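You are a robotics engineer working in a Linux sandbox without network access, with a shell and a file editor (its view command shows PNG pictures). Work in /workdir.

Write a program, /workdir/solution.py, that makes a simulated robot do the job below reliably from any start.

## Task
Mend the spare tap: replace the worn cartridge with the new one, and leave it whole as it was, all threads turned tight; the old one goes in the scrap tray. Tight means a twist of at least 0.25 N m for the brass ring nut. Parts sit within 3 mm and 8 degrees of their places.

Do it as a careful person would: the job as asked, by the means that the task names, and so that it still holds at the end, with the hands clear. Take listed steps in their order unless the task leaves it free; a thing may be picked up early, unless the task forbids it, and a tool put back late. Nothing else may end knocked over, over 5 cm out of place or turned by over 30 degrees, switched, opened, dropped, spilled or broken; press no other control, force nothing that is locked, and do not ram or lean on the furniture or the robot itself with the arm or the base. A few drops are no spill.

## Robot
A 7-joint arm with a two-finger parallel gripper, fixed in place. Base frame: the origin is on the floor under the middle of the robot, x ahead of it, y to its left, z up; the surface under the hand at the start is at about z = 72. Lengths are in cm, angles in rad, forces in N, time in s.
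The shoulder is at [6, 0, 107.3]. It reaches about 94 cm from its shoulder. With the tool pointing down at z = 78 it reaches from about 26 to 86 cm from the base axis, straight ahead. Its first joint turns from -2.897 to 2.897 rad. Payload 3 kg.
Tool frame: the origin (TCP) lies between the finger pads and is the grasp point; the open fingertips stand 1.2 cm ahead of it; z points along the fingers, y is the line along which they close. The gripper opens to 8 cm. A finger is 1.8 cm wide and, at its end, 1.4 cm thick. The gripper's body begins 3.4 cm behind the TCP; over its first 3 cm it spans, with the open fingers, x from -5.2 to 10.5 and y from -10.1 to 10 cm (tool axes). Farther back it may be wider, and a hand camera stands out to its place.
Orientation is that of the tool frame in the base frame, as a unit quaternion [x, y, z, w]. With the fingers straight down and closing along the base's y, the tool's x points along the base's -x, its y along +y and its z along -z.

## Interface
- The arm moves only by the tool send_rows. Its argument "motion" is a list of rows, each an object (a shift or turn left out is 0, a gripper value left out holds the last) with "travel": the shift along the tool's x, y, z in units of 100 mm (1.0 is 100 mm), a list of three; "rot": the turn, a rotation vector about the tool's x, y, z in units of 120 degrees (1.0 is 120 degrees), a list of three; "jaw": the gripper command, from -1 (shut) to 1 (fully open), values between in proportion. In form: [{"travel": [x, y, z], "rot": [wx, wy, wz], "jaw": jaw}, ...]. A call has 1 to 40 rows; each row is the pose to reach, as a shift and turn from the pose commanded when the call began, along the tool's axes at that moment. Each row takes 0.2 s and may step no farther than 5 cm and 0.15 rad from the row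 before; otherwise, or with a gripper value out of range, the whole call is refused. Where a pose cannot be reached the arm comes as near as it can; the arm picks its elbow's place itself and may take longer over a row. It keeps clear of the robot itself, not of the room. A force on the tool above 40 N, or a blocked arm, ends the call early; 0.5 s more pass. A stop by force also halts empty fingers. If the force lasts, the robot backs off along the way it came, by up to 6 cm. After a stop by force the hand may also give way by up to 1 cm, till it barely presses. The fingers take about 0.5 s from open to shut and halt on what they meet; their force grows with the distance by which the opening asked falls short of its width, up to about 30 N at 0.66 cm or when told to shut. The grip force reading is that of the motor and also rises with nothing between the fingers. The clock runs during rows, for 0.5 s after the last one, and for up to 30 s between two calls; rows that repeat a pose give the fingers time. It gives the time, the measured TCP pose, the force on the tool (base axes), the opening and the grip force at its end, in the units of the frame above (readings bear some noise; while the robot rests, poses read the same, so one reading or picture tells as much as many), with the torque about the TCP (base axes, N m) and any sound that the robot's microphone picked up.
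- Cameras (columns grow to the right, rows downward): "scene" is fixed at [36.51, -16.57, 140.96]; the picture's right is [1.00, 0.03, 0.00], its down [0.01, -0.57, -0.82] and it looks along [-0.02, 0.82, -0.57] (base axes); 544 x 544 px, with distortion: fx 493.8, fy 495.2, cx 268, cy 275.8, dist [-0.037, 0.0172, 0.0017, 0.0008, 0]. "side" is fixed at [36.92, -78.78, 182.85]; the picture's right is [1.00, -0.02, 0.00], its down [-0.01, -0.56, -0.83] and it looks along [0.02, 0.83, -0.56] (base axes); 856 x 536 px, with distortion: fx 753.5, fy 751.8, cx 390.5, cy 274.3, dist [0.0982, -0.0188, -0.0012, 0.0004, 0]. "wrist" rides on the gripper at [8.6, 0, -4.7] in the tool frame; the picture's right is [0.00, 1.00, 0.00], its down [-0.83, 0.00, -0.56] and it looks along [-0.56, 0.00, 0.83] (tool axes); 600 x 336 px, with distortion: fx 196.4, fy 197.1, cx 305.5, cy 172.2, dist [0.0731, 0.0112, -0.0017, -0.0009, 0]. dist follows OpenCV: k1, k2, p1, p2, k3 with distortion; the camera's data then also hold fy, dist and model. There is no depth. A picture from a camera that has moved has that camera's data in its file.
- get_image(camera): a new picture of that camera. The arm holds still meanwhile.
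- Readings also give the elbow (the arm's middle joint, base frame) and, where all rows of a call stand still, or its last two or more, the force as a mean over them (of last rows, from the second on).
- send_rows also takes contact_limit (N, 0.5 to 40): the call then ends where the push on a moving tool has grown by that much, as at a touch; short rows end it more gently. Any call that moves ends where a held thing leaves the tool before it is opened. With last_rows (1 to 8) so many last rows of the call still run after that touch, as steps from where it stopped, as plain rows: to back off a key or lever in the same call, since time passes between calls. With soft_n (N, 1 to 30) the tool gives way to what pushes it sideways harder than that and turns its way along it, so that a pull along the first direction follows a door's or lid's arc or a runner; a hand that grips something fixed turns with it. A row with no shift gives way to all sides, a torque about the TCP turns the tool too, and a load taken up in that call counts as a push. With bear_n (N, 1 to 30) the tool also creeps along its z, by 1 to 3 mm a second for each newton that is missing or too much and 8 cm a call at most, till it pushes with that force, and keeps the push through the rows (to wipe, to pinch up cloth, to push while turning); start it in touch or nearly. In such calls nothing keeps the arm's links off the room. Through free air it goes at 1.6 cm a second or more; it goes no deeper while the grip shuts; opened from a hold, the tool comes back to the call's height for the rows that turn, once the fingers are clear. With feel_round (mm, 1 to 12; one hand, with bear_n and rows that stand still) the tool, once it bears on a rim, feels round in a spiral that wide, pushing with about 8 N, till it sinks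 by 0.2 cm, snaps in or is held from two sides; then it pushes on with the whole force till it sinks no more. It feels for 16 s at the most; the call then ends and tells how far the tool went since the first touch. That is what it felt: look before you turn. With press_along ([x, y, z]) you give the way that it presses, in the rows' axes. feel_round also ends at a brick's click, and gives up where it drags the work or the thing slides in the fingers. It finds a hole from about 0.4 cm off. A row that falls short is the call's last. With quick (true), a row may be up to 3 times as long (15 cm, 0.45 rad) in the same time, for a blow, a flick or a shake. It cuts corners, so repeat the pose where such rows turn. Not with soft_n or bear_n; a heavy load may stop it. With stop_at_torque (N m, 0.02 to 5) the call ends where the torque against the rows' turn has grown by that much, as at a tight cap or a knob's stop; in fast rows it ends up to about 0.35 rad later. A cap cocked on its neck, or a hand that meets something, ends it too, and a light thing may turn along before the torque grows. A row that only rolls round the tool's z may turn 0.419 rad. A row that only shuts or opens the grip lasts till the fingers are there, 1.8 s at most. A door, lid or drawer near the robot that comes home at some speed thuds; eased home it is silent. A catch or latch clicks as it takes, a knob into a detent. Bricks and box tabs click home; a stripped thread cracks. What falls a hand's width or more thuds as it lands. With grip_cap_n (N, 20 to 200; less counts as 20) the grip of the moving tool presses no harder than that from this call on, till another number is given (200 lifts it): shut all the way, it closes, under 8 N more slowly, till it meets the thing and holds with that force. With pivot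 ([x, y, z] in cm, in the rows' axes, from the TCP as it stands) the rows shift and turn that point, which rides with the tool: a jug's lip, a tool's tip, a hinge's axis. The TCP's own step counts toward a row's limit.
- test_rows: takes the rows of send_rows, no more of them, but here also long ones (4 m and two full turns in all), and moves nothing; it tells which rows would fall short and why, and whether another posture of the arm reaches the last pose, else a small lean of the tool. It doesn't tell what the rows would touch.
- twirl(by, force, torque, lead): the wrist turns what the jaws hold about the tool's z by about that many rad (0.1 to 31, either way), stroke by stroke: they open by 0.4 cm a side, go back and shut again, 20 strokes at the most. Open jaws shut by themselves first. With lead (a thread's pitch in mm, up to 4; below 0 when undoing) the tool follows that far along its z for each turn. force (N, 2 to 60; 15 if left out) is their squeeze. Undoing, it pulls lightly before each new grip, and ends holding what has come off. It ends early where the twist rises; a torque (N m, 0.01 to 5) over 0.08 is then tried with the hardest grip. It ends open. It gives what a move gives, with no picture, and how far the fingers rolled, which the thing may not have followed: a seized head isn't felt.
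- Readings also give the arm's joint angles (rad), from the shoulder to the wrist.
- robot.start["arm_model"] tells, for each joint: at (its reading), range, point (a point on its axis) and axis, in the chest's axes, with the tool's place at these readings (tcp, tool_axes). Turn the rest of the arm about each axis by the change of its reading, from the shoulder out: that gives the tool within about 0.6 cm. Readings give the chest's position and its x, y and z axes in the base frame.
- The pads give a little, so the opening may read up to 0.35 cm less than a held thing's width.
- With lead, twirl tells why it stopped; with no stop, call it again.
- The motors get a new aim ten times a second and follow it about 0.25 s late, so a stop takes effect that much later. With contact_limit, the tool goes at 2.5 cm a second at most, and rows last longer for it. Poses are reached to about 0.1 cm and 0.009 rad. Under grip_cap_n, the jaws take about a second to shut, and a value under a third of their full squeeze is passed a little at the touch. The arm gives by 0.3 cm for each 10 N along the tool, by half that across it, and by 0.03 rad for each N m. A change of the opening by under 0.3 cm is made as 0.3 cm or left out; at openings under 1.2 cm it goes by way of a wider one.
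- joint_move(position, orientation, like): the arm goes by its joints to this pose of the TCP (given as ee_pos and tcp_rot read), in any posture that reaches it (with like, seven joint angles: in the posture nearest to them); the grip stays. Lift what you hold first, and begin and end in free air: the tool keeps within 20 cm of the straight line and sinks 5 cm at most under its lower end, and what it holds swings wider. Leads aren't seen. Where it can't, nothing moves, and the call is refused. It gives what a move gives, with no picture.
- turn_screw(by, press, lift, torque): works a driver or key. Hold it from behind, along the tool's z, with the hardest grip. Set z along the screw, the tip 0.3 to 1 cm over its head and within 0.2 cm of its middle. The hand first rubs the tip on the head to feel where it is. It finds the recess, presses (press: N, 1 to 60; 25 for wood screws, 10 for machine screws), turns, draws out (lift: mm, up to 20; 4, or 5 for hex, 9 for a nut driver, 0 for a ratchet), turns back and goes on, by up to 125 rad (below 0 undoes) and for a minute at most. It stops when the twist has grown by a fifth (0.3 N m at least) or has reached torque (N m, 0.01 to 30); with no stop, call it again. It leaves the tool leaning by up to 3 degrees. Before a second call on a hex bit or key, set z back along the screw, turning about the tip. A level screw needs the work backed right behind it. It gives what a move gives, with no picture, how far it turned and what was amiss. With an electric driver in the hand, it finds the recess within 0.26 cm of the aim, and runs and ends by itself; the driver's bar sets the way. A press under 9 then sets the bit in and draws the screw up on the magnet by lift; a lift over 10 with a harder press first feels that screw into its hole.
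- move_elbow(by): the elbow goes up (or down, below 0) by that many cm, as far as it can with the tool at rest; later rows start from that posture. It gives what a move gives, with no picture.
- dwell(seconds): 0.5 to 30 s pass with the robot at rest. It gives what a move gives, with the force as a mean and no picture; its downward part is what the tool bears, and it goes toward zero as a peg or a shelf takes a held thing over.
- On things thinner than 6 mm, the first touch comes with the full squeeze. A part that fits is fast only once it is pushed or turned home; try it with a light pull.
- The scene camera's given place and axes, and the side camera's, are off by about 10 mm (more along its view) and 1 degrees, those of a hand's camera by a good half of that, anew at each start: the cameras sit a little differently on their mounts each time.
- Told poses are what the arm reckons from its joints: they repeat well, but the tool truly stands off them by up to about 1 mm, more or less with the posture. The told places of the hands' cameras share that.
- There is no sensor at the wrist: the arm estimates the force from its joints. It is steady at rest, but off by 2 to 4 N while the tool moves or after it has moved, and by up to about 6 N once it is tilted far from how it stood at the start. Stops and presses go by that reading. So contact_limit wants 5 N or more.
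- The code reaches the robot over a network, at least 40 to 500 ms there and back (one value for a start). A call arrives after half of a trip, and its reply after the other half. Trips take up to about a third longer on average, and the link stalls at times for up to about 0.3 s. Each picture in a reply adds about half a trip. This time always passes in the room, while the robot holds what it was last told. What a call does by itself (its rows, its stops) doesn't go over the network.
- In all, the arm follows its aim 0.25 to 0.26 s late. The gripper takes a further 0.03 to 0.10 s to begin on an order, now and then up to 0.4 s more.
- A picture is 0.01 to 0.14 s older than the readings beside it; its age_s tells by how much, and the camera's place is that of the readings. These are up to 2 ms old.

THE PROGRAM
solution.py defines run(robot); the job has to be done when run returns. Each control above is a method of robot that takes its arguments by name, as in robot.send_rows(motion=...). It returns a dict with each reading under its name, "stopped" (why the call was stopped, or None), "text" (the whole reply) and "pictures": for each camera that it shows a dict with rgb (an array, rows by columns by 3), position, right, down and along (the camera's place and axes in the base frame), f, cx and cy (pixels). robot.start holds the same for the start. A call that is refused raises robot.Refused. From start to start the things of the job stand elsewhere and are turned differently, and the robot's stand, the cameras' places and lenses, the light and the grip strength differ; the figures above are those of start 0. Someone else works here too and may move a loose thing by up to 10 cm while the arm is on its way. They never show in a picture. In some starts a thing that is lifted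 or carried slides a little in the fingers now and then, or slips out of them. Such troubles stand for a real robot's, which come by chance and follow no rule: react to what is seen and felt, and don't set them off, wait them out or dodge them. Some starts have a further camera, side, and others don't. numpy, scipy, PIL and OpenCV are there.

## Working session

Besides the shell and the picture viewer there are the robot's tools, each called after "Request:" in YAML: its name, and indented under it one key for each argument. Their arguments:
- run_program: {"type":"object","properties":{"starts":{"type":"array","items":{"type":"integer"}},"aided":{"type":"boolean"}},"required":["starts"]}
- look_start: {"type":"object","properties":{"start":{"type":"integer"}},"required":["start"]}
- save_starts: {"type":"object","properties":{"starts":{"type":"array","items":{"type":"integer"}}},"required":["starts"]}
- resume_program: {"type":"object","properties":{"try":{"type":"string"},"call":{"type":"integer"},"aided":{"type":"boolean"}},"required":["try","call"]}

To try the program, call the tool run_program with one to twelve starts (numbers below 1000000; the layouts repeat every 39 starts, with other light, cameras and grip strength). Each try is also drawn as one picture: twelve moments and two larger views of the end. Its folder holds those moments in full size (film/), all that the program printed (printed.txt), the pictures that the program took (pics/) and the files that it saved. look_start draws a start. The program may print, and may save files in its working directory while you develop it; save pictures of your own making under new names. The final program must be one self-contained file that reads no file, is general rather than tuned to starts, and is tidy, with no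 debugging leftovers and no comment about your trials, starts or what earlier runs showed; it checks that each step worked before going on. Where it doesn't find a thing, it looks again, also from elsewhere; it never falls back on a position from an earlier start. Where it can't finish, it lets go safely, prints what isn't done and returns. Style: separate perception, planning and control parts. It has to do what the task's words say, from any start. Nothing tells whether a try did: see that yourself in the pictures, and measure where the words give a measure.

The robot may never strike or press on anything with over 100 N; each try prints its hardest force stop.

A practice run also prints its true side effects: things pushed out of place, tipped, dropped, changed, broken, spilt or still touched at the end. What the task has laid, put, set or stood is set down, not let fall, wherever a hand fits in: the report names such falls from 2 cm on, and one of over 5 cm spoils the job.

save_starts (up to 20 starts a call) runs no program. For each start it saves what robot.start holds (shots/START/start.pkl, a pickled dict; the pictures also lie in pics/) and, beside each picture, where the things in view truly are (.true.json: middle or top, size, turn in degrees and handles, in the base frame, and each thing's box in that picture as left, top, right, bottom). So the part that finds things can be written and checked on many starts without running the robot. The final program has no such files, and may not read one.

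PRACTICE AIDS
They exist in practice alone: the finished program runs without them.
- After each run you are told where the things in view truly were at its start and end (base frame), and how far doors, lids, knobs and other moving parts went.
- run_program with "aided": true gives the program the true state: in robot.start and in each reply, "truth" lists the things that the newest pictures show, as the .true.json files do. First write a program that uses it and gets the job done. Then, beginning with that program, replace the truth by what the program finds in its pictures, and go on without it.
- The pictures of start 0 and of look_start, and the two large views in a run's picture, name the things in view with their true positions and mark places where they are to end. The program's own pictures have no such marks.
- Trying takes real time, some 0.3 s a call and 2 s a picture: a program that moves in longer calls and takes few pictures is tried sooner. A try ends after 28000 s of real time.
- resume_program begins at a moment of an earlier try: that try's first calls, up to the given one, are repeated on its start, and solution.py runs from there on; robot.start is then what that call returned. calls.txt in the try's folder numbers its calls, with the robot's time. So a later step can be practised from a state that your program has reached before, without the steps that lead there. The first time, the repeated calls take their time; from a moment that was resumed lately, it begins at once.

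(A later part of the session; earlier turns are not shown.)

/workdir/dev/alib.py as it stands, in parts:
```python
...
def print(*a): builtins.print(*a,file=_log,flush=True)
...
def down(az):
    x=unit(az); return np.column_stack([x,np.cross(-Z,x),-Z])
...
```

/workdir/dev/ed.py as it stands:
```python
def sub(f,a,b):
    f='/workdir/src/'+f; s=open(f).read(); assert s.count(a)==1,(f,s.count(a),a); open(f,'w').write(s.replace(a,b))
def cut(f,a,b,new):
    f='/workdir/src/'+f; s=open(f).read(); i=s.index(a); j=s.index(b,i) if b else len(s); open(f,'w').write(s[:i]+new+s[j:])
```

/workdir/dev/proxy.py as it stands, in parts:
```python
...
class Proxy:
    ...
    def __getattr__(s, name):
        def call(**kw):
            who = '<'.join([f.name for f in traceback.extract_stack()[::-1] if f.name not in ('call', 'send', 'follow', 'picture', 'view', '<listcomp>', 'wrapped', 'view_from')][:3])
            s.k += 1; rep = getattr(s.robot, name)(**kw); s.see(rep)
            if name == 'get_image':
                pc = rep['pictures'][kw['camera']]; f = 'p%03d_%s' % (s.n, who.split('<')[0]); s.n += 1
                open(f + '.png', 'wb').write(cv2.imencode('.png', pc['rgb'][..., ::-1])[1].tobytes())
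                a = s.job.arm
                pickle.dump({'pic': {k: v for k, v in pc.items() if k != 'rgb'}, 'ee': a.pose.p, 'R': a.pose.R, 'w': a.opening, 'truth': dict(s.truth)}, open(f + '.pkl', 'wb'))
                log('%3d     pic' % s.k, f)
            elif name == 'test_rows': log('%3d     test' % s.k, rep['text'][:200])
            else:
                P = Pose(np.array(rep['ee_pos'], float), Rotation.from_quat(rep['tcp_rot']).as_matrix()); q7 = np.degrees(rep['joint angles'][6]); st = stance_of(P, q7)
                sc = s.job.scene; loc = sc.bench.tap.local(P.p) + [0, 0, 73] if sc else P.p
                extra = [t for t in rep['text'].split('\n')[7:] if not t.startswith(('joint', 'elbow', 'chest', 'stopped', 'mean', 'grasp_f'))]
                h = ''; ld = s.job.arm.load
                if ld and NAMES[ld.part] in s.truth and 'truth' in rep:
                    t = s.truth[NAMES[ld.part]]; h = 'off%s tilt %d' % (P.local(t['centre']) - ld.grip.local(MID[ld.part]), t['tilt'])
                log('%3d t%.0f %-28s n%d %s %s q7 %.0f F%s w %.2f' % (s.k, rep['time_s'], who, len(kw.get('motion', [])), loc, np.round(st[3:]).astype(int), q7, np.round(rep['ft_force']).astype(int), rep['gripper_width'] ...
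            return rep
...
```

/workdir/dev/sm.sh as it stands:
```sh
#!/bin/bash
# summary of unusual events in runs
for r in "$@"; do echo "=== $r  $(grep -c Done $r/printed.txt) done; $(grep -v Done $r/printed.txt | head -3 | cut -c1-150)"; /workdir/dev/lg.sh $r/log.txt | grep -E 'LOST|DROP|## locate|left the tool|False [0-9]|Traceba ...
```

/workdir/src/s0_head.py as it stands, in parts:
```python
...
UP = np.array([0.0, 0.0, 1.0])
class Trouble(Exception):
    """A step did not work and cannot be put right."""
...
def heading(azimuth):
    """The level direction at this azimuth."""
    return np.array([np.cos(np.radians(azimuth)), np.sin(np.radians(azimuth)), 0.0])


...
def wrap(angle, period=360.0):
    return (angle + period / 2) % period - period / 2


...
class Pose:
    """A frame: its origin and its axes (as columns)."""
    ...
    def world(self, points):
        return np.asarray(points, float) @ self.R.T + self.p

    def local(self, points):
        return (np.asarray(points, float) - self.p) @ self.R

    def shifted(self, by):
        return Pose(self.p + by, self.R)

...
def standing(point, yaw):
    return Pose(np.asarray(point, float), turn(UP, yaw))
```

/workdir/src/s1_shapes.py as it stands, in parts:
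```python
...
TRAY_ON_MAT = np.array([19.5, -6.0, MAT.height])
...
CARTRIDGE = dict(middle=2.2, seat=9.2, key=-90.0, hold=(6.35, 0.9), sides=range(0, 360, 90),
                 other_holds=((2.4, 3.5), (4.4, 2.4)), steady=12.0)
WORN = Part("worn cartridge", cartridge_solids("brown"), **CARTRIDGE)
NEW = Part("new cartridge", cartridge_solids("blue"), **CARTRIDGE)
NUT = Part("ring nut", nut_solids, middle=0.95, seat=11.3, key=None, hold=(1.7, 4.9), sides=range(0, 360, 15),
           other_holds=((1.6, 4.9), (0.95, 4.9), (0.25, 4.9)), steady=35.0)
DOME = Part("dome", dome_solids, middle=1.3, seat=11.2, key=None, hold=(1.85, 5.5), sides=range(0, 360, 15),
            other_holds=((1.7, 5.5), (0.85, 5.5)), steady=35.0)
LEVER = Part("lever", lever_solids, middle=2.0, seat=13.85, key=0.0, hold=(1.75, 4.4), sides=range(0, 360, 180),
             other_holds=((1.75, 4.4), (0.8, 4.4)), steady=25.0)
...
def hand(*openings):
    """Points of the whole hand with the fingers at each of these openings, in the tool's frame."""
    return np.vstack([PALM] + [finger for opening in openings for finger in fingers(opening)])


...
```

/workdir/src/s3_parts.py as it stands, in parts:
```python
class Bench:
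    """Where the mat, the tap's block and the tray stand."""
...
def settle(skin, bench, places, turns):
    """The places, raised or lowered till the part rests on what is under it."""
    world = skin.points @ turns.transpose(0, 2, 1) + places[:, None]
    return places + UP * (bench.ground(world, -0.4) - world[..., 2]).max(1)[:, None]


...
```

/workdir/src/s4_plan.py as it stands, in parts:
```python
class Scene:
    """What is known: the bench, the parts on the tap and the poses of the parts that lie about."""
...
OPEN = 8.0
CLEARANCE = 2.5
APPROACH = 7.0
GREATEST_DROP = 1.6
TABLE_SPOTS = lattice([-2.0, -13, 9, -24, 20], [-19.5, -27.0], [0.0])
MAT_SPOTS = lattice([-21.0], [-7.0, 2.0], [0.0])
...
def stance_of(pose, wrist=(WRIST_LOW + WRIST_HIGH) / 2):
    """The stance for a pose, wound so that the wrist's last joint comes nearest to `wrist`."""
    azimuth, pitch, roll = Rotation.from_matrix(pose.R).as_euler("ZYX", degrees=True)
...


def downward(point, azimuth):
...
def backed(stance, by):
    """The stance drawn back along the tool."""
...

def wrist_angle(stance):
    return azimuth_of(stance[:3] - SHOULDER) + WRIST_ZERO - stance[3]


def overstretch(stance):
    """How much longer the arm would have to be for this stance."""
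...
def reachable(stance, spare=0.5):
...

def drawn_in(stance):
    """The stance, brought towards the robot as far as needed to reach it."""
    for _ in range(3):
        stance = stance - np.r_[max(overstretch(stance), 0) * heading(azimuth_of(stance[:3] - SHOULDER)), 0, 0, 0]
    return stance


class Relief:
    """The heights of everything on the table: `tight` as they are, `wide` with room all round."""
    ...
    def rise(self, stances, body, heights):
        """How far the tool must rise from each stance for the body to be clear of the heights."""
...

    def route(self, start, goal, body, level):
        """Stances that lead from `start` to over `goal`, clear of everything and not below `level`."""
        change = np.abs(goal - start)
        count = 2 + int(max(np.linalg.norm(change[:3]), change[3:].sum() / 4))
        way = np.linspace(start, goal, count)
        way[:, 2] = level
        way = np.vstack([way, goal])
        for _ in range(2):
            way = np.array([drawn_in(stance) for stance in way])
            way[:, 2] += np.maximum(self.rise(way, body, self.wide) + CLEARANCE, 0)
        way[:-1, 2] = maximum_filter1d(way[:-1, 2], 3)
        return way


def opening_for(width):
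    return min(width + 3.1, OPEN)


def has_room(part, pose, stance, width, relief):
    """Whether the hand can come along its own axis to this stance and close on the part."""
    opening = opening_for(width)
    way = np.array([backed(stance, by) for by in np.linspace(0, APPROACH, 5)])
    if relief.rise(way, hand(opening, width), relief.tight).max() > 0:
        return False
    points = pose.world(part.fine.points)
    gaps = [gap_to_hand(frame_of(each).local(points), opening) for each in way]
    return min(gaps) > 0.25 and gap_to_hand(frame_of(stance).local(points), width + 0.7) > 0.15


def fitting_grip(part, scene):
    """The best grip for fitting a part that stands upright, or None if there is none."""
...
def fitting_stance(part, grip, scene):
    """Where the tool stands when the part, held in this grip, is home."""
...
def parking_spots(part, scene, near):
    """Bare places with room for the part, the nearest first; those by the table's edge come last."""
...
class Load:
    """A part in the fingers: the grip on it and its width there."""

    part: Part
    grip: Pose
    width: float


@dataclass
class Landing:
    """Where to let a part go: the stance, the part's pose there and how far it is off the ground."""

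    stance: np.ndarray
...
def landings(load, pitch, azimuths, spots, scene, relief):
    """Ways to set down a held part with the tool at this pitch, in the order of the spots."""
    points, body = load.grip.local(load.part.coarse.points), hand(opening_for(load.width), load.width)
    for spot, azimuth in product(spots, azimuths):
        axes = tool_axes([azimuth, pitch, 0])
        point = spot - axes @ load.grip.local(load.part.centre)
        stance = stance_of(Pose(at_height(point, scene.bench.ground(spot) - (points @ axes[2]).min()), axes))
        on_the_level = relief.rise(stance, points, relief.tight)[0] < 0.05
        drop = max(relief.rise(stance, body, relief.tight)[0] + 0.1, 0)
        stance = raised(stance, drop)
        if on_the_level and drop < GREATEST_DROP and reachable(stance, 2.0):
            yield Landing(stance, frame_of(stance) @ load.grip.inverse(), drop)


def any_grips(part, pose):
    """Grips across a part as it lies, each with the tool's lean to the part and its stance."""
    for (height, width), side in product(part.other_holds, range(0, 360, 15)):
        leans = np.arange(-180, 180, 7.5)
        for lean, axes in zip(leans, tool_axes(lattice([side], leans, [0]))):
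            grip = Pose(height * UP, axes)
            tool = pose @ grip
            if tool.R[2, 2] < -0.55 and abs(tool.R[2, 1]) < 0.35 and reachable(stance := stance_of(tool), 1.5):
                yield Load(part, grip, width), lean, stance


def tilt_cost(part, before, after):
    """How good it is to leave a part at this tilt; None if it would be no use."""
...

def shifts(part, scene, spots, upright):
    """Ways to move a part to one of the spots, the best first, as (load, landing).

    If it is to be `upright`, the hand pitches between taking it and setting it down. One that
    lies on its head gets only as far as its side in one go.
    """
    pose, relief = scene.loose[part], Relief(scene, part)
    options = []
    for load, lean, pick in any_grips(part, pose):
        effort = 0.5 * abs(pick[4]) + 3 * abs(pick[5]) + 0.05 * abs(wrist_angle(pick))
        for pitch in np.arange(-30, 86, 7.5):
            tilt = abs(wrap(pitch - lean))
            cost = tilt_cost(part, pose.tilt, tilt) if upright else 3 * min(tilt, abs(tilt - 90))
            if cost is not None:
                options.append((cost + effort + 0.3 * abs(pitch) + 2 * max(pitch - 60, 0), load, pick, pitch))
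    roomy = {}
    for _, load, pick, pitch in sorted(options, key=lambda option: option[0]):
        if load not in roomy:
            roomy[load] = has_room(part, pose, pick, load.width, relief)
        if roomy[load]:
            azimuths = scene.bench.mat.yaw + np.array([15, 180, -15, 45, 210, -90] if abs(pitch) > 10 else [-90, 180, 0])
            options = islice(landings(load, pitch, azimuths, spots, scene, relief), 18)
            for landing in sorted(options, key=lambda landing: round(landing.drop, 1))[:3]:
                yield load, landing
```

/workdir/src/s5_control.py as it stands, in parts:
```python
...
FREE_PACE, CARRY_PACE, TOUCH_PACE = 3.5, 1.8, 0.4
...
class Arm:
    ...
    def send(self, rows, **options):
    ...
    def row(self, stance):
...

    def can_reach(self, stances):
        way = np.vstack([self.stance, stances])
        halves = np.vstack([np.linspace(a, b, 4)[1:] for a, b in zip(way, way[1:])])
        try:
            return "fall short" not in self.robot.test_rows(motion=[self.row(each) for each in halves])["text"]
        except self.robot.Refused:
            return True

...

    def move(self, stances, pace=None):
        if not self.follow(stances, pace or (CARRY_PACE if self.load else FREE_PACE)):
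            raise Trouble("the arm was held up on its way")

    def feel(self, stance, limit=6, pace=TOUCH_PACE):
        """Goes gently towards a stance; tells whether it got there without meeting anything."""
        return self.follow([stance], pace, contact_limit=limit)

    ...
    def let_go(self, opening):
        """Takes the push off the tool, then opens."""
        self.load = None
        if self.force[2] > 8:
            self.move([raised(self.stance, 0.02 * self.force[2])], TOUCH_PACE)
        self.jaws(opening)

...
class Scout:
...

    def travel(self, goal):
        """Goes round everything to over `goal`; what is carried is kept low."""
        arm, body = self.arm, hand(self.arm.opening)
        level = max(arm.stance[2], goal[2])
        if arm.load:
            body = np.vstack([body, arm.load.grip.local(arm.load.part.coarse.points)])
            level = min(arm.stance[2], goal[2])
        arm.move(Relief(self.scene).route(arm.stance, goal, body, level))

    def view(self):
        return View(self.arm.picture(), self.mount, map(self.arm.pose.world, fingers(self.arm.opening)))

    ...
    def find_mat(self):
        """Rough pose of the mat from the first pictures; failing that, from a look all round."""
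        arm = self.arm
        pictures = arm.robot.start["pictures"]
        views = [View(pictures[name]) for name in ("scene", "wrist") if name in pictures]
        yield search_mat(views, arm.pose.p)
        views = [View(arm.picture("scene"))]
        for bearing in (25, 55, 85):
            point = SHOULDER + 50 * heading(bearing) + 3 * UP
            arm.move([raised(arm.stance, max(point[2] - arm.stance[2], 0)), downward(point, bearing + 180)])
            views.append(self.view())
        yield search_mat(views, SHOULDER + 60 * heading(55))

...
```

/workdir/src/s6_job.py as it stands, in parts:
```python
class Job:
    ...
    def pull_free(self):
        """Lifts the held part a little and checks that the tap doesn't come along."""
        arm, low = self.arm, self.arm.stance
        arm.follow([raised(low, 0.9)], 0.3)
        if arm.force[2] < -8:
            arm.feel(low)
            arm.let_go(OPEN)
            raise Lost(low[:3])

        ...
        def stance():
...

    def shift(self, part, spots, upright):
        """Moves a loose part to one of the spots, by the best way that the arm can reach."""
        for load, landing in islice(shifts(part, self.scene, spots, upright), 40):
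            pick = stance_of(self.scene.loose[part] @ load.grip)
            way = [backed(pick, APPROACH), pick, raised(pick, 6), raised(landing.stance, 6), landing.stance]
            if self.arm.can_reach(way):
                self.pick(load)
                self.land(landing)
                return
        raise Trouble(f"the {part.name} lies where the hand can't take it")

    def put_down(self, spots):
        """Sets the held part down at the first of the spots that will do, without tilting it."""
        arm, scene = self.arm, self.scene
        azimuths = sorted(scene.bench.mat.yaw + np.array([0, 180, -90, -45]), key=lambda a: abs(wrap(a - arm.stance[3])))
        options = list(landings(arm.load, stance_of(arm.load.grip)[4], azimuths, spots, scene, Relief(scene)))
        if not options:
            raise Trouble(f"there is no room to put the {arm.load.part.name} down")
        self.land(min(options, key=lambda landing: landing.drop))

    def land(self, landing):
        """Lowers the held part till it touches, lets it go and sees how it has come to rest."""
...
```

```bash
cd /workdir/dev && python - <<'E'
from ed import *
sub('s1_shapes.py','other_holds=((2.4, 3.5), (4.4, 2.4))','other_holds=((2.4, 3.5), (5.2, 2.4))')
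sub('s4_plan.py','width + 0.7) > 0.15','width + 0.7) > 0.05')
cut('s4_plan.py','    def route(','def opening_for','''    def route(self, start, goal, opening, load):
        """Stances that lead from `start` to over `goal`, clear of everything; a load is kept low.

        The hand stands upright for any larger turn, which keeps the wrist from its limits.
        """
        body, level = hand(opening), max(start[2], goal[2])
        if load:
            body, level = np.vstack([body, load.points]), min(start[2], goal[2])
        corners = [start, goal]
        if abs(goal[3] - start[3]) > 30:
            corners[1:1] = [np.r_[stance[:4], 0, 0] for stance in corners]
        way = spaced(corners, 1.0, 4.0)
        way[:, 2] = level
        way = np.vstack([way, goal])
        for _ in range(2):
            way = np.array([drawn_in(stance) for stance in way])
            way[:, 2] += np.maximum(self.rise(way, body, self.wide) + CLEARANCE, 0)
        way[:-1, 2] = maximum_filter1d(way[:-1, 2], 3)
        return way


''')
sub('s4_plan.py','''def wrist_angle(''','''def spaced(stances, shift, angle, most=None):
    """Stances evenly along a way, from end to end, at most this far apart or at `most` so many."""
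    change = np.abs(np.diff(stances, axis=0))
    steps = np.maximum(np.linalg.norm(change[:, :3], axis=1) / shift, change[:, 3:].sum(1) / angle)
    marks = np.r_[0, np.cumsum(steps + 1e-6)]
    even = np.linspace(0, marks[-1], min(int(np.ceil(marks[-1])) + 1, most or np.inf))
    return np.column_stack([np.interp(even, marks, column) for column in np.transpose(stances)])


def wrist_angle(''')
sub('s4_plan.py','''    grip: Pose
    width: float

''','''    grip: Pose
    width: float

    @property
    def points(self):
        return self.grip.local(self.part.coarse.points)

''')
sub('s4_plan.py','points, body = load.grip.local(load.part.coarse.points), hand(','points, body = load.points, hand(')
sub('s4_plan.py','''        if on_the_level and drop < GREATEST_DROP and reachable(stance, 2.0):''','''        if on_the_level and drop < GREATEST_DROP and easily_reached(stance):''')
sub('s4_plan.py','''and reachable(stance := stance_of(tool), 1.5):''','''and easily_reached(stance := stance_of(tool)):''')
sub('s4_plan.py','''def drawn_in(''','''def easily_reached(stance):
    """Whether the arm gets along the tool's axis to a stance with some length to spare."""
    spare = 1.0 + abs(stance[4]) / 20
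    return reachable(stance, spare) and reachable(backed(stance, APPROACH), spare)


def drawn_in(''')
cut('s4_plan.py','def shifts',None,'''def shifts(part, scene, spots, upright):
    """Ways to move a part to one of the spots, the best first, as (load, landings).

    If it is to be `upright`, the hand pitches between taking it and setting it down. One that
    lies on its head gets only as far as its side in one go.
    """
    pose, relief = scene.loose[part], Relief(scene, part)
    options = []
    for load, lean, pick in any_grips(part, pose):
        effort = 0.5 * abs(pick[4]) + 3 * abs(pick[5]) + 0.05 * abs(wrist_angle(pick))
        effort += 2 * abs(load.grip.p[2] - part.middle) + 3 * max(overstretch(pick) + 6, 0)
        for pitch in np.arange(-30, 86, 7.5):
            tilt = abs(wrap(pitch - lean))
            cost = tilt_cost(part, pose.tilt, tilt) if upright else 3 * min(tilt, abs(tilt - 90))
            if cost is not None:
                options.append((cost + effort + 0.3 * abs(pitch) + 2 * max(pitch - 60, 0), load, pick, pitch))
    roomy = {}
    for _, load, pick, pitch in sorted(options, key=lambda option: option[0]):
        if load not in roomy:
            roomy[load] = has_room(part, pose, pick, load.width, relief)
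        if roomy[load]:
            turns = [15, 180, -15, 45] if pitch > 10 else [-90, -45, -135, 180, 0]
            found = list(islice(landings(load, pitch, scene.bench.mat.yaw + np.array(turns), spots, scene, relief), 15))
            if found:
                yield load, sorted(found, key=lambda landing: round(landing.drop, 1))[:4]
''')
cut('s5_control.py','    def can_reach','    def move(','''    def can_follow(self, stances):
        rows = [self.row(each) for each in spaced([self.stance, *stances], 3.0, 12.0, most=40)[1:]]
        try:
            return "fall short" not in self.robot.test_rows(motion=rows)["text"]
        except self.robot.Refused:
            return False

    def follow(self, stances, pace, **options):
        """Goes through the stances at `pace` cm a row; tells whether it was not stopped on the way."""
        steps = spaced([self.stance, *stances], pace, 7.0)[1:]
        for batch in np.array_split(steps, 1 + len(steps) // 39):
            if self.send([self.row(each) for each in [*batch, batch[-1]]], **options)["stopped"]:
                return False
            if np.linalg.norm(self.pose.p - batch[-1][:3]) > 1.5:
                return False
        return True

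''')
cut('s5_control.py','    def travel(','    def view(','''    def travel(self, goal):
        """Goes round everything to over `goal`."""
        arm, relief = self.arm, Relief(self.scene)
        for _ in range(2):
            if arm.follow(relief.route(arm.stance, goal, arm.opening, arm.load), CARRY_PACE if arm.load else FREE_PACE):
                return
        raise Trouble("the arm was held up on its way")

''')
cut('s5_control.py','    def move(','    def feel(','')
cut('s6_job.py','    def shift(','    def put_down','''    def shift(self, part, spots, upright):
        """Moves a loose part to one of the spots, by the best way that the arm can follow."""
        arm, scene = self.arm, self.scene
        relief, left_behind = Relief(scene), Relief(scene, part)
        for load, options in islice(shifts(part, scene, spots, upright), 25):
            pick = stance_of(scene.loose[part] @ load.grip)
            there = [*relief.route(arm.stance, backed(pick, APPROACH), OPEN, None), pick]
            for landing in options if arm.can_follow(there) else []:
                if arm.can_follow([*there, *left_behind.route(pick, landing.stance, load.width, load), landing.stance]):
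                    self.pick(load)
                    self.land(landing)
                    return
        raise Trouble(f"the {part.name} lies where the hand can't take it")

''')
import re
for f in ('s5_control.py','s6_job.py'):
    p='/workdir/src/'+f; s=open(p).read(); s=s.replace('arm.move(','arm.follow(').replace('self.move(','self.follow('); open(p,'w').write(s)
sub('s5_control.py','downward(point, bearing + 180)])','downward(point, bearing + 180)], FREE_PACE)')
E
sed -i 's/would fall|out of reach/out of reach/' sm.sh
sed -i "s/rep\['text'\]\[:200\]/rep['text'].split('(')[0][:24], rep['text'].partition('(')[2][:50]/" proxy.py
cat > t18.py <<'E'
import sys,glob,time
exec(''.join(open(f).read() for f in sorted(glob.glob('/workdir/src/s[0-4]*.py'))))
np.set_printoptions(precision=1,suppress=True,linewidth=200)
def scene(tap):
    mat=standing(np.r_[tap,72]+2*heading(-45),-45); S=Scene(Bench(mat,mat.shifted(UP),mat@standing(TRAY_ON_MAT,0)))
    S.bare=list(mat.world(TABLE_SPOTS))+list(mat.world(MAT_SPOTS)); S.stack=[]
    T=S.bench.tap
    S.loose={LEVER:T@standing([0,-19.5,-1],0),DOME:T@standing([-11,-19.5,-1],0),NUT:T@standing([-22,-19.5,-1],0)}
    return S
def show(S,part,tag):
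    t0=time.time(); g=fitting_grip(part,S); T=S.bench.tap
    if g is not None: print(tag,'fit grip az',stance_of(S.loose[part]@g)[3].round(),'fit',fitting_stance(part,g,S)[3].round()); return
    o=next(shifts(part,S,parking_spots(part,S,S.loose[part].p),True),None)
    if o is None: print(tag,'NONE %.1fs'%(time.time()-t0)); return
    l,L=o; L=L[0]; print(tag,'hold',l.grip.p[2],'pick',stance_of(S.loose[part]@l.grip)[3:],'land',T.local(L.pose.p)[:2],L.stance[3:],'tilt %.0f drop %.1f'%(L.pose.tilt,L.drop),'%.1fs'%(time.time()-t0))
def rest(S,part,u,v,az,tilt,roll):
    R=Rotation.from_euler('ZYZ',[az,tilt,roll],degrees=True).as_matrix(); p=S.bench.tap.world([u,v,0])-R@part.centre
    return Pose(settle(part.fine,S.bench,p[None],R[None])[0],R)
if __name__=='__main__':
  for tap in ([47.7,67.5],[47.7,46.3]):
    S=scene(tap)
    for u,v,y in((-16.5,0,-60),(-11,-3,32),(-11,4,0),(-18,4,20)):
        S.loose[NEW]=S.bench.tap@standing([u,v,0],y+45); show(S,NEW,'new %d %d'%(u,v))
    del S.loose[NEW]
    for part,tilt,roll in((NEW,90,0),(NUT,180,0),(DOME,90,0),(LEVER,90,90),(LEVER,23,0),(LEVER,162,0)):
        for u,v,az in((-14,-6,30),(8,-9,200),(3,-26,100)):
            old=S.loose.get(part); S.loose[part]=rest(S,part,u,v,az,tilt,roll); show(S,part,'%s t%d @%d,%d az%d'%(part.name[:5],tilt,u,v,az))
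            if old: S.loose[part]=old
            else: del S.loose[part]
E
OMP_NUM_THREADS=1 python t18.py
```

```text
new -16 0 hold 5.2 pick [240. -30.   0.] land [-19.  -7.] [225. -30.   0.] tilt 0 drop 0.0 0.5s
new -11 -3 hold 5.2 pick [182. -15.   0.] land [-19.  -7.] [225. -15.   0.] tilt 0 drop 0.0 0.5s
new -11 4 NONE 0.4s
new -18 4 NONE 0.4s
new c t90 @-14,-6 az30 hold 2.4 pick [210.   -7.5  -0. ] land [ 22.  -21.7] [225.   0.   0.] tilt 98 drop 0.0 0.4s
new c t90 @8,-9 az200 hold 5.2 pick [200. -15.  -0.] land [ 22. -27.] [330.  75.   0.] tilt 0 drop 0.0 0.4s
new c t90 @3,-26 az100 NONE 0.4s
ring  t180 @-14,-6 az30 hold 0.25 pick [195. -30.   0.] land [-22.7 -20.2] [360.  60.   0.] tilt 90 drop 0.0 0.7s
ring  t180 @8,-9 az200 hold 0.25 pick [245. -15.  -0.] land [-22.7 -20.2] [360.  75.   0.] tilt 90 drop 1.6 1.1s
ring  t180 @3,-26 az100 hold 0.25 pick [250. -30.   0.] land [-22.7 -20.2] [360.  60.   0.] tilt 90 drop 0.0 0.9s
dome t90 @-14,-6 az30 hold 0.85 pick [390.  -0.   0.] land [-11.6 -27.2] [330.  60.   0.] tilt 30 drop 0.4 0.3s
dome t90 @8,-9 az200 NONE 0.5s
dome t90 @3,-26 az100 NONE 0.4s
lever t90 @-14,-6 az30 hold 0.8 pick [210.   -7.5   0. ] land [ 11.  -21.5] [225.   0.   0.] tilt 98 drop 0.0 0.5s
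lever t90 @8,-9 az200 NONE 0.5s
lever t90 @3,-26 az100 hold 0.8 pick [280.  -0.   0.] land [ 11.  -21.5] [225.   0.   0.] tilt 90 drop 0.0 0.3s
lever t23 @-14,-6 az30 hold 1.75 pick [210.  -7.  -0.] land [ 11.  -19.5] [225. -30.   0.] tilt 0 drop 0.0 0.3s
lever t23 @8,-9 az200 hold 1.75 pick [214.6  -7.3   5.9] land [ 11.  -19.5] [330.  15.   0.] tilt 0 drop 0.0 0.4s
lever t23 @3,-26 az100 hold 1.75 pick [280.    0.5   0. ] land [ 11.  -19.5] [225.  -22.5   0. ] tilt 0 drop 0.0 0.3s
lever t162 @-14,-6 az30 hold 0.8 pick [210.  -40.5   0. ] land [  9.1 -20. ] [330.   67.5   0. ] tilt 90 drop 1.0 0.4s
lever t162 @8,-9 az200 hold 1.75 pick [200. -12.   0.] land [  9.1 -20. ] [330.  60.   0.] tilt 90 drop 0.0 0.4s
lever t162 @3,-26 az100 hold 1.75 pick [280.  42.   0.] land [ 11.  -21.5] [225. -30.   0.] tilt 90 drop 0.0 0.4s
new -16 0 fit grip az 300.0 fit 225.0
new -11 -3 hold 5.2 pick [197.  -0.   0.] land [-19.  -7.] [225.   0.   0.] tilt 0 drop 0.0 0.4s
new -11 4 hold 5.2 pick [165.  -0.   0.] land [-19.   2.] [225.   0.   0.] tilt 0 drop 0.0 0.4s
new -18 4 fit grip az 380.0 fit 225.0
new c t90 @-14,-6 az30 hold 5.2 pick [390.  -0.   0.] land [-19.3  -7.1] [330.   82.5  -0. ] tilt 7 drop 0.0 0.3s
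new c t90 @8,-9 az200 hold 5.2 pick [200. -15.  -0.] land [-19.  -7.] [330.  75.   0.] tilt 0 drop 0.0 0.3s
new c t90 @3,-26 az100 NONE 0.3s
ring  t180 @-14,-6 az30 hold 0.25 pick [195. -30.   0.] land [-19.9  -7.2] [330.  60.   0.] tilt 90 drop 0.0 0.5s
ring  t180 @8,-9 az200 hold 0.25 pick [230. -15.  -0.] land [-19.9  -7.2] [330.  75.   0.] tilt 90 drop 0.6 0.6s
ring  t180 @3,-26 az100 hold 0.25 pick [235. -30.  -0.] land [-22.9 -19.7] [330.  60.   0.] tilt 90 drop 0.0 0.5s
dome t90 @-14,-6 az30 hold 0.85 pick [390.   -7.5   0. ] land [-19.5  -7.1] [330.  60.   0.] tilt 23 drop 0.3 0.2s
dome t90 @8,-9 az200 NONE 0.4s
dome t90 @3,-26 az100 NONE 0.4s
lever t90 @-14,-6 az30 hold 0.8 pick [390.   -7.5   0. ] land [-19.7   1.8] [330.  60.   0.] tilt 23 drop 0.9 0.3s
lever t90 @8,-9 az200 NONE 0.3s
lever t90 @3,-26 az100 hold 0.8 pick [280.  -0.   0.] land [ 11.  -21.5] [225.   0.   0.] tilt 90 drop 0.0 0.4s
lever t23 @-14,-6 az30 hold 1.75 pick [210.    0.5  -0. ] land [-19.   2.] [225.  -22.5   0. ] tilt 0 drop 0.0 0.3s
lever t23 @8,-9 az200 hold 1.75 pick [214.6  -7.3   5.9] land [ 11.  -19.5] [330.  15.   0.] tilt 0 drop 0.0 0.4s
lever t23 @3,-26 az100 hold 1.75 pick [280.    0.5   0. ] land [ 11.  -19.5] [225.  -22.5   0. ] tilt 0 drop 0.0 0.4s
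lever t162 @-14,-6 az30 hold 1.75 pick [390. -12.   0.] land [-20.9   1.5] [330.  60.   0.] tilt 90 drop 0.0 0.4s
lever t162 @8,-9 az200 hold 1.75 pick [200. -12.   0.] land [  9.1 -20. ] [330.  60.   0.] tilt 90 drop 0.0 0.4s
lever t162 @3,-26 az100 hold 1.75 pick [280.  42.   0.] land [ 11.  -21.5] [225. -30.   0.] tilt 90 drop 0.0 0.4s/workdir/dev/t18.py:11: UserWarning: Gimbal lock detected. Setting third angle to zero since it is not possible to uniquely determine all angles.
  t0=time.time(); g=fitting_grip(part,S); T=S.bench.tap
```

```bash
cd /workdir; ls; wc -l src/* dev/*.py dev/*.sh; cat src/s0_head.py src/s1_shapes.py
```

```text
dev
pics
runs
shots
solution.py
src
start0
tmp_list.py
v
    91 src/s0_head.py
   215 src/s1_shapes.py
   143 src/s2_see.py
   221 src/s3_parts.py
   285 src/s4_plan.py
   251 src/s5_control.py
   242 src/s6_job.py
   149 dev/a1.py
    93 dev/a2.py
    76 dev/alib.py
    38 dev/ba.py
    18 dev/col.py
    44 dev/dl.py
    19 dev/drop.py
    24 dev/e1.py
    21 dev/e10.py
    11 dev/e11.py
    22 dev/e12.py
    39 dev/e13.py
    13 dev/e14.py
    69 dev/e15.py
    11 dev/e16.py
    24 dev/e2.py
    17 dev/e3.py
    33 dev/e4.py
    26 dev/e5.py
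    29 dev/e6.py
    21 dev/e7.py
    33 dev/e8.py
    20 dev/e9.py
     4 dev/ed.py
    79 dev/fit0.py
    15 dev/mont.py
    15 dev/ov0.py
    20 dev/ov1.py
    10 dev/ov2.py
    75 dev/proxy.py
    10 dev/t1.py
    10 dev/t10.py
    16 dev/t11.py
     6 dev/t12.py
    11 dev/t13.py
     7 dev/t14.py
    13 dev/t15.py
    20 dev/t16.py
     7 dev/t17.py
    29 dev/t18.py
    13 dev/t2.py
    21 dev/t3.py
    16 dev/t4.py
    38 dev/t5.py
     9 dev/t6.py
    14 dev/t7.py
     9 dev/t8.py
    38 dev/t9.py
    60 dev/xlib.py
     3 dev/build.sh
     3 dev/lg.sh
     2 dev/mk.sh
     3 dev/sm.sh
  2874 total
"""Mend the spare tap: strip it, change the cartridge and build it up again.

Lengths are in cm and angles in degrees unless a name says otherwise. The file has four parts:
the shapes of the things, perception, planning and control.
"""
from dataclasses import dataclass
from itertools import islice, product

import cv2
import numpy as np
from scipy.ndimage import gaussian_filter1d, maximum_filter1d
from scipy.optimize import least_squares
from scipy.spatial.transform import Rotation

UP = np.array([0.0, 0.0, 1.0])


class Trouble(Exception):
    """A step did not work and cannot be put right."""


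def unit(vector):
    return vector / (np.linalg.norm(vector, axis=-1, keepdims=True) + 1e-12)


def heading(azimuth):
    """The level direction at this azimuth."""
    return np.array([np.cos(np.radians(azimuth)), np.sin(np.radians(azimuth)), 0.0])


def azimuth_of(vector):
    return float(np.degrees(np.arctan2(vector[1], vector[0])))


def wrap(angle, period=360.0):
    return (angle + period / 2) % period - period / 2


def turn(axis, angle):
    """Rotation matrices about one axis, for one angle or many."""
    return Rotation.from_rotvec(np.multiply.outer(np.radians(angle), axis)).as_matrix()


def at_height(point, z):
    return np.array([point[0], point[1], z])


def lattice(*axes):
    return np.stack(np.meshgrid(*axes, indexing="ij"), -1).reshape(-1, len(axes))


def span(half, step):
    count = int(round(half / step))
    return step * np.arange(-count, count + 1)


@dataclass
class Pose:
    """A frame: its origin and its axes (as columns)."""

    p: np.ndarray
    R: np.ndarray

    def __matmul__(self, other):
        return Pose(self.p + self.R @ other.p, self.R @ other.R)

    def inverse(self):
        return Pose(-self.R.T @ self.p, self.R.T)

    def world(self, points):
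        return np.asarray(points, float) @ self.R.T + self.p

    def local(self, points):
        return (np.asarray(points, float) - self.p) @ self.R

    def shifted(self, by):
        return Pose(self.p + by, self.R)

    @property
    def yaw(self):
        return azimuth_of(self.R[:, 0])

    @property
    def tilt(self):
        return float(np.degrees(np.arccos(np.clip(self.R[2, 2], -1, 1))))


def standing(point, yaw):
    return Pose(np.asarray(point, float), turn(UP, yaw))


# ----------------------------------------------------------------------------------------------
# Shapes
# ----------------------------------------------------------------------------------------------

TABLE_Z = 72.0


@dataclass
class Slab:
    """A flat box with rounded edges; its frame lies in the middle of its underside."""

    length: float
    width: float
    height: float
    corner: float
    top_round: float
    foot_round: float

    def inset(self, local):
        """How far points lie inside the plan of the slab; negative outside."""
        return (np.array([self.length, self.width]) / 2 - np.abs(local[..., :2])).min(-1)

    def corners(self):
        return lattice([-0.5, 0.5], [-0.5, 0.5], [0.0, 1.0]) * [self.length, self.width, self.height]

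    def outline(self, eye, count):
        """Points of the outline seen from `eye`, with their directions along and across it."""
        half = np.array([self.length, self.width, 0.0]) / 2
        out = np.repeat([[0.0, -1, 0], [1, 0, 0], [0, 1, 0], [-1, 0, 0]], count, 0)
        along = np.cross(UP, out)
        share = np.tile((np.arange(count) + 0.5) * 2 / count - 1, 4)[:, None]
        points = out * half + along * (half - self.corner) * share
        near = ((eye - points) * out).sum(1) > 0
        radius = np.where(near, self.foot_round, self.top_round)[:, None]
        points = points - radius * out
        points[:, 2] = np.where(near, self.foot_round, self.height - self.top_round)
        across = unit(np.cross(along, points - eye))
        across *= np.sign((across * out).sum(1))[:, None]
        return points + radius * across, along, across


MAT = Slab(52.0, 24.0, 1.0, 2.5, 0.29, 0.12)
BLOCK = Slab(17.0, 12.0, 4.6, 0.7, 0.65, 0.56)
TRAY = Slab(11.0, 10.0, 2.2, 1.5, 0.1, 0.3)
MAT_Z = TABLE_Z + MAT.height
BLOCK_TOP_Z = MAT_Z + 4.5
TRAY_FLOOR_Z = MAT_Z + 0.4
TRAY_WALL = 0.6
TAP_ON_BLOCK = np.array([-2.0, 0.0, 0.0])
TRAY_ON_MAT = np.array([19.5, -6.0, MAT.height])


def drum(points, radius, low, high, rounding=0.0):
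    """Signed distance from an upright cylinder with a rounded top edge."""
    out = np.hypot(points[..., 0], points[..., 1]) - radius + rounding
    over = points[..., 2] - high + rounding
    shell = np.hypot(np.maximum(out, 0), np.maximum(over, 0)) + np.minimum(np.maximum(out, over), 0)
    return np.maximum(shell - rounding, low - points[..., 2])


def brick(points, centre, half):
    return (np.abs(points - centre) - half).max(-1)


def lever_solids(points):
    """The lever has its blade towards x."""
    cap = np.linalg.norm(points - [0, 0, -0.45], axis=-1) - 3.95
    side = drum(points, 2.2, 0, 9) + 0.2 * np.clip(points[..., 2] - 1.95, 0, 1) ** 2
    hub = np.maximum(np.maximum(side, cap), -drum(points, 1.3, -1, 1.0))
    flat = (points - [1.8, 0, 2.7]) @ turn([0, -1, 0], 9.5)
    blade = np.maximum(drum(flat - np.clip(flat * [1, 0, 0], 0, 7.4), 1.15, -0.6, 0), -flat[..., 0])
    return {"chrome": np.minimum(hub, blade)}


def dome_solids(points):
    hollow = np.minimum(drum(points, 2.5, -1, 2.1), drum(points, 1.3, -1, 9))
    return {"chrome": np.maximum(drum(points, 2.75, 0, 2.55, 0.6), -hollow)}


def nut_solids(points):
    hollow = np.minimum(drum(points, 2.0, -1, 1.5), drum(points, 1.3, -1, 9))
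    return {"brass": np.maximum(drum(points, 2.42, 0, 1.9), -hollow)}


def cartridge_solids(colour):
    """A cartridge has its rib towards x."""
    def solids(points):
        body = np.minimum(drum(points, 1.75, 0, 3.6), drum(points, 1.2, 0, 5.0))
        stem, rib = brick(points, [0, 0, 5.9], [0.45, 0.45, 1.0]), brick(points, [1.7, 0, 1.6], [0.25, 0.2, 1.5])
        return {colour: body, "white": np.minimum(stem, rib)}
    return solids


class Skin:
    """Points spread evenly over a part, with their normals, materials and lines of sight."""

    SIGHTS = unit(lattice(*[np.linspace(-1, 1, 8)] * 3))

    def __init__(self, solids, spacing):
        def distance(points):
            return np.min(list(solids(points).values()), 0)

        def slope(points):
            return unit(np.stack([distance(points + d) - distance(points - d) for d in 0.01 * np.eye(3)], -1))

        askew = turn(unit(np.array([1.0, 2.0, 3.0])), 50)
        cells = lattice(*[span(12, 3 * spacing)] * 3) @ askew
        cells = cells[np.abs(distance(cells)) < 3 * spacing]
        grid = (cells[:, None] + lattice(*[span(spacing, spacing)] * 3) @ askew).reshape(-1, 3)
        points = grid[np.abs(distance(grid)) < spacing / 2]
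        self.normals = slope(points)
        points = points - self.normals * distance(points)[:, None]
        on_face = np.abs(distance(points)) < 0.01
        self.points, self.normals = points[on_face], self.normals[on_face]
        self.materials = list(solids(self.points))
        self.material = np.argmin(list(solids(self.points).values()), 0)
        self.weight = spacing ** 2 * np.where(np.array(self.materials)[self.material] == "white", 3.0, 1.0)
        self.open = self.normals @ self.SIGHTS.T > -0.2
        for length in (0.5, 0.9, 1.4, 2.0, 2.7, 3.5, 4.5):
            self.open &= distance((self.points + 0.1 * self.normals)[:, None] + length * self.SIGHTS) > 0
        self.inner = (self.normals[:, :2] * self.points[:, :2]).sum(1) < -1.5

    def clear(self, directions):
        """Whether the part itself leaves each point in sight from its direction."""
        cube = directions / np.abs(directions).max(-1, keepdims=True)
        cell = np.rint((cube + 1) * 3.5).astype(int) @ [64, 8, 1]
        return self.open[np.arange(len(self.points)), cell]


@dataclass(eq=False)
class Part:
    """A part of the tap; its frame lies in the middle of its foot.

    `middle` is the height of its bulk, `seat` that of its foot over the tap's when it is home,
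    and `key` the azimuth that it must have on the tap, if any. `hold` is the height and width at
    which the fingers take it for fitting, from one of its `sides`; `other_holds` serve to move it.
    Let go, it rights itself from a tilt of up to `steady`.
    """

    name: str
    solids: object
    middle: float
    seat: float
    key: object
    hold: tuple
    sides: range
    other_holds: tuple
    steady: float

    def __post_init__(self):
        self.coarse, self.fine = Skin(self.solids, 0.6), Skin(self.solids, 0.22)
        self.centre = self.middle * UP
        self.radius = np.linalg.norm(self.fine.points - self.centre, axis=1).max()
        self.keyed = self.key is not None


CARTRIDGE = dict(middle=2.2, seat=9.2, key=-90.0, hold=(6.35, 0.9), sides=range(0, 360, 90),
                 other_holds=((2.4, 3.5), (5.2, 2.4)), steady=12.0)
WORN = Part("worn cartridge", cartridge_solids("brown"), **CARTRIDGE)
NEW = Part("new cartridge", cartridge_solids("blue"), **CARTRIDGE)
NUT = Part("ring nut", nut_solids, middle=0.95, seat=11.3, key=None, hold=(1.7, 4.9), sides=range(0, 360, 15),
           other_holds=((1.6, 4.9), (0.95, 4.9), (0.25, 4.9)), steady=35.0)
DOME = Part("dome", dome_solids, middle=1.3, seat=11.2, key=None, hold=(1.85, 5.5), sides=range(0, 360, 15),
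            other_holds=((1.7, 5.5), (0.85, 5.5)), steady=35.0)
LEVER = Part("lever", lever_solids, middle=2.0, seat=13.85, key=0.0, hold=(1.75, 4.4), sides=range(0, 360, 180),
             other_holds=((1.75, 4.4), (0.8, 4.4)), steady=25.0)


def block_of(low, high, step):
    """Points that fill a box."""
    return lattice(*[np.linspace(a, b, int(np.ceil((b - a) / step)) + 1) for a, b in zip(low, high)])


def rod(start, end, radius):
    """Points that fill a level-ended rod."""
    disc = block_of([-radius, -radius, 0], [radius, radius, 0], 0.3)
    disc = disc[np.linalg.norm(disc, axis=1) <= radius]
    return (np.linspace(start, end, 30)[:, None] + disc).reshape(-1, 3)


def shell_of(box, step):
    """Points on the faces of a box, given by its lowest and highest corner."""
    points = block_of(*box, step)
    return points[(np.isclose(points, box[0]) | np.isclose(points, box[1])).any(1)]


FINGER_BOXES = np.array([[[-0.9, 0, -1.0], [0.9, 1.4, 1.2]], [[-1.1, 0.3, -3.4], [1.1, 2.8, -1.3]]])
PALM_BOXES = np.array([[[-3.2, -10.1, -9], [3.2, 10.1, -3.4]], [[3.2, -6, -4.5], [7.8, 6, -3.4]],
                       [[-5.25, -6, -9], [10.5, 6, -4.5]]])
FINGER = np.vstack([shell_of(box, 0.5) for box in FINGER_BOXES])
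PALM = np.vstack([shell_of(box, 1.0) for box in PALM_BOXES] + [shell_of([[-5.2, -5.2, -28], [5.2, 5.2, -9]], 1.8)])


def fingers(opening):
    """Points of each of the two fingers, in the tool's frame."""
    return [(FINGER + [0, opening / 2, 0]) * [1, side, 1] for side in (-1, 1)]


def hand(*openings):
    """Points of the whole hand with the fingers at each of these openings, in the tool's frame."""
    return np.vstack([PALM] + [finger for opening in openings for finger in fingers(opening)])


def gap_to_hand(points, opening):
    """How near the points, given in the tool's frame, come to the hand."""
    folded = np.column_stack([points[:, 0], np.abs(points[:, 1]), points[:, 2]])
    boxes = np.vstack([PALM_BOXES, FINGER_BOXES + [0, opening / 2, 0]])
    return min(brick(folded, (low + high) / 2, (high - low) / 2).min() for low, high in boxes)


TAP_BODY = rod([0, 0, 4.5], [0, 0, 12.6], 2.9)
TAP_TOP = rod([0, 0, 12.6], [0, 0, 18.0], 2.9)
SPOUT = np.vstack([rod([2, 0, 8.3], [16, 0, 11.8], 1.3), rod([2, 0, 6.1], [16, 0, 8.0], 1.3)])
LEAFLET = block_of([-32, 0, 0], [34, 26, 0], 0.3)
LEAFLET = LEAFLET + [0, 13, 0] + np.outer(np.minimum(2.0 * LEAFLET[:, 1], 28), UP)
```

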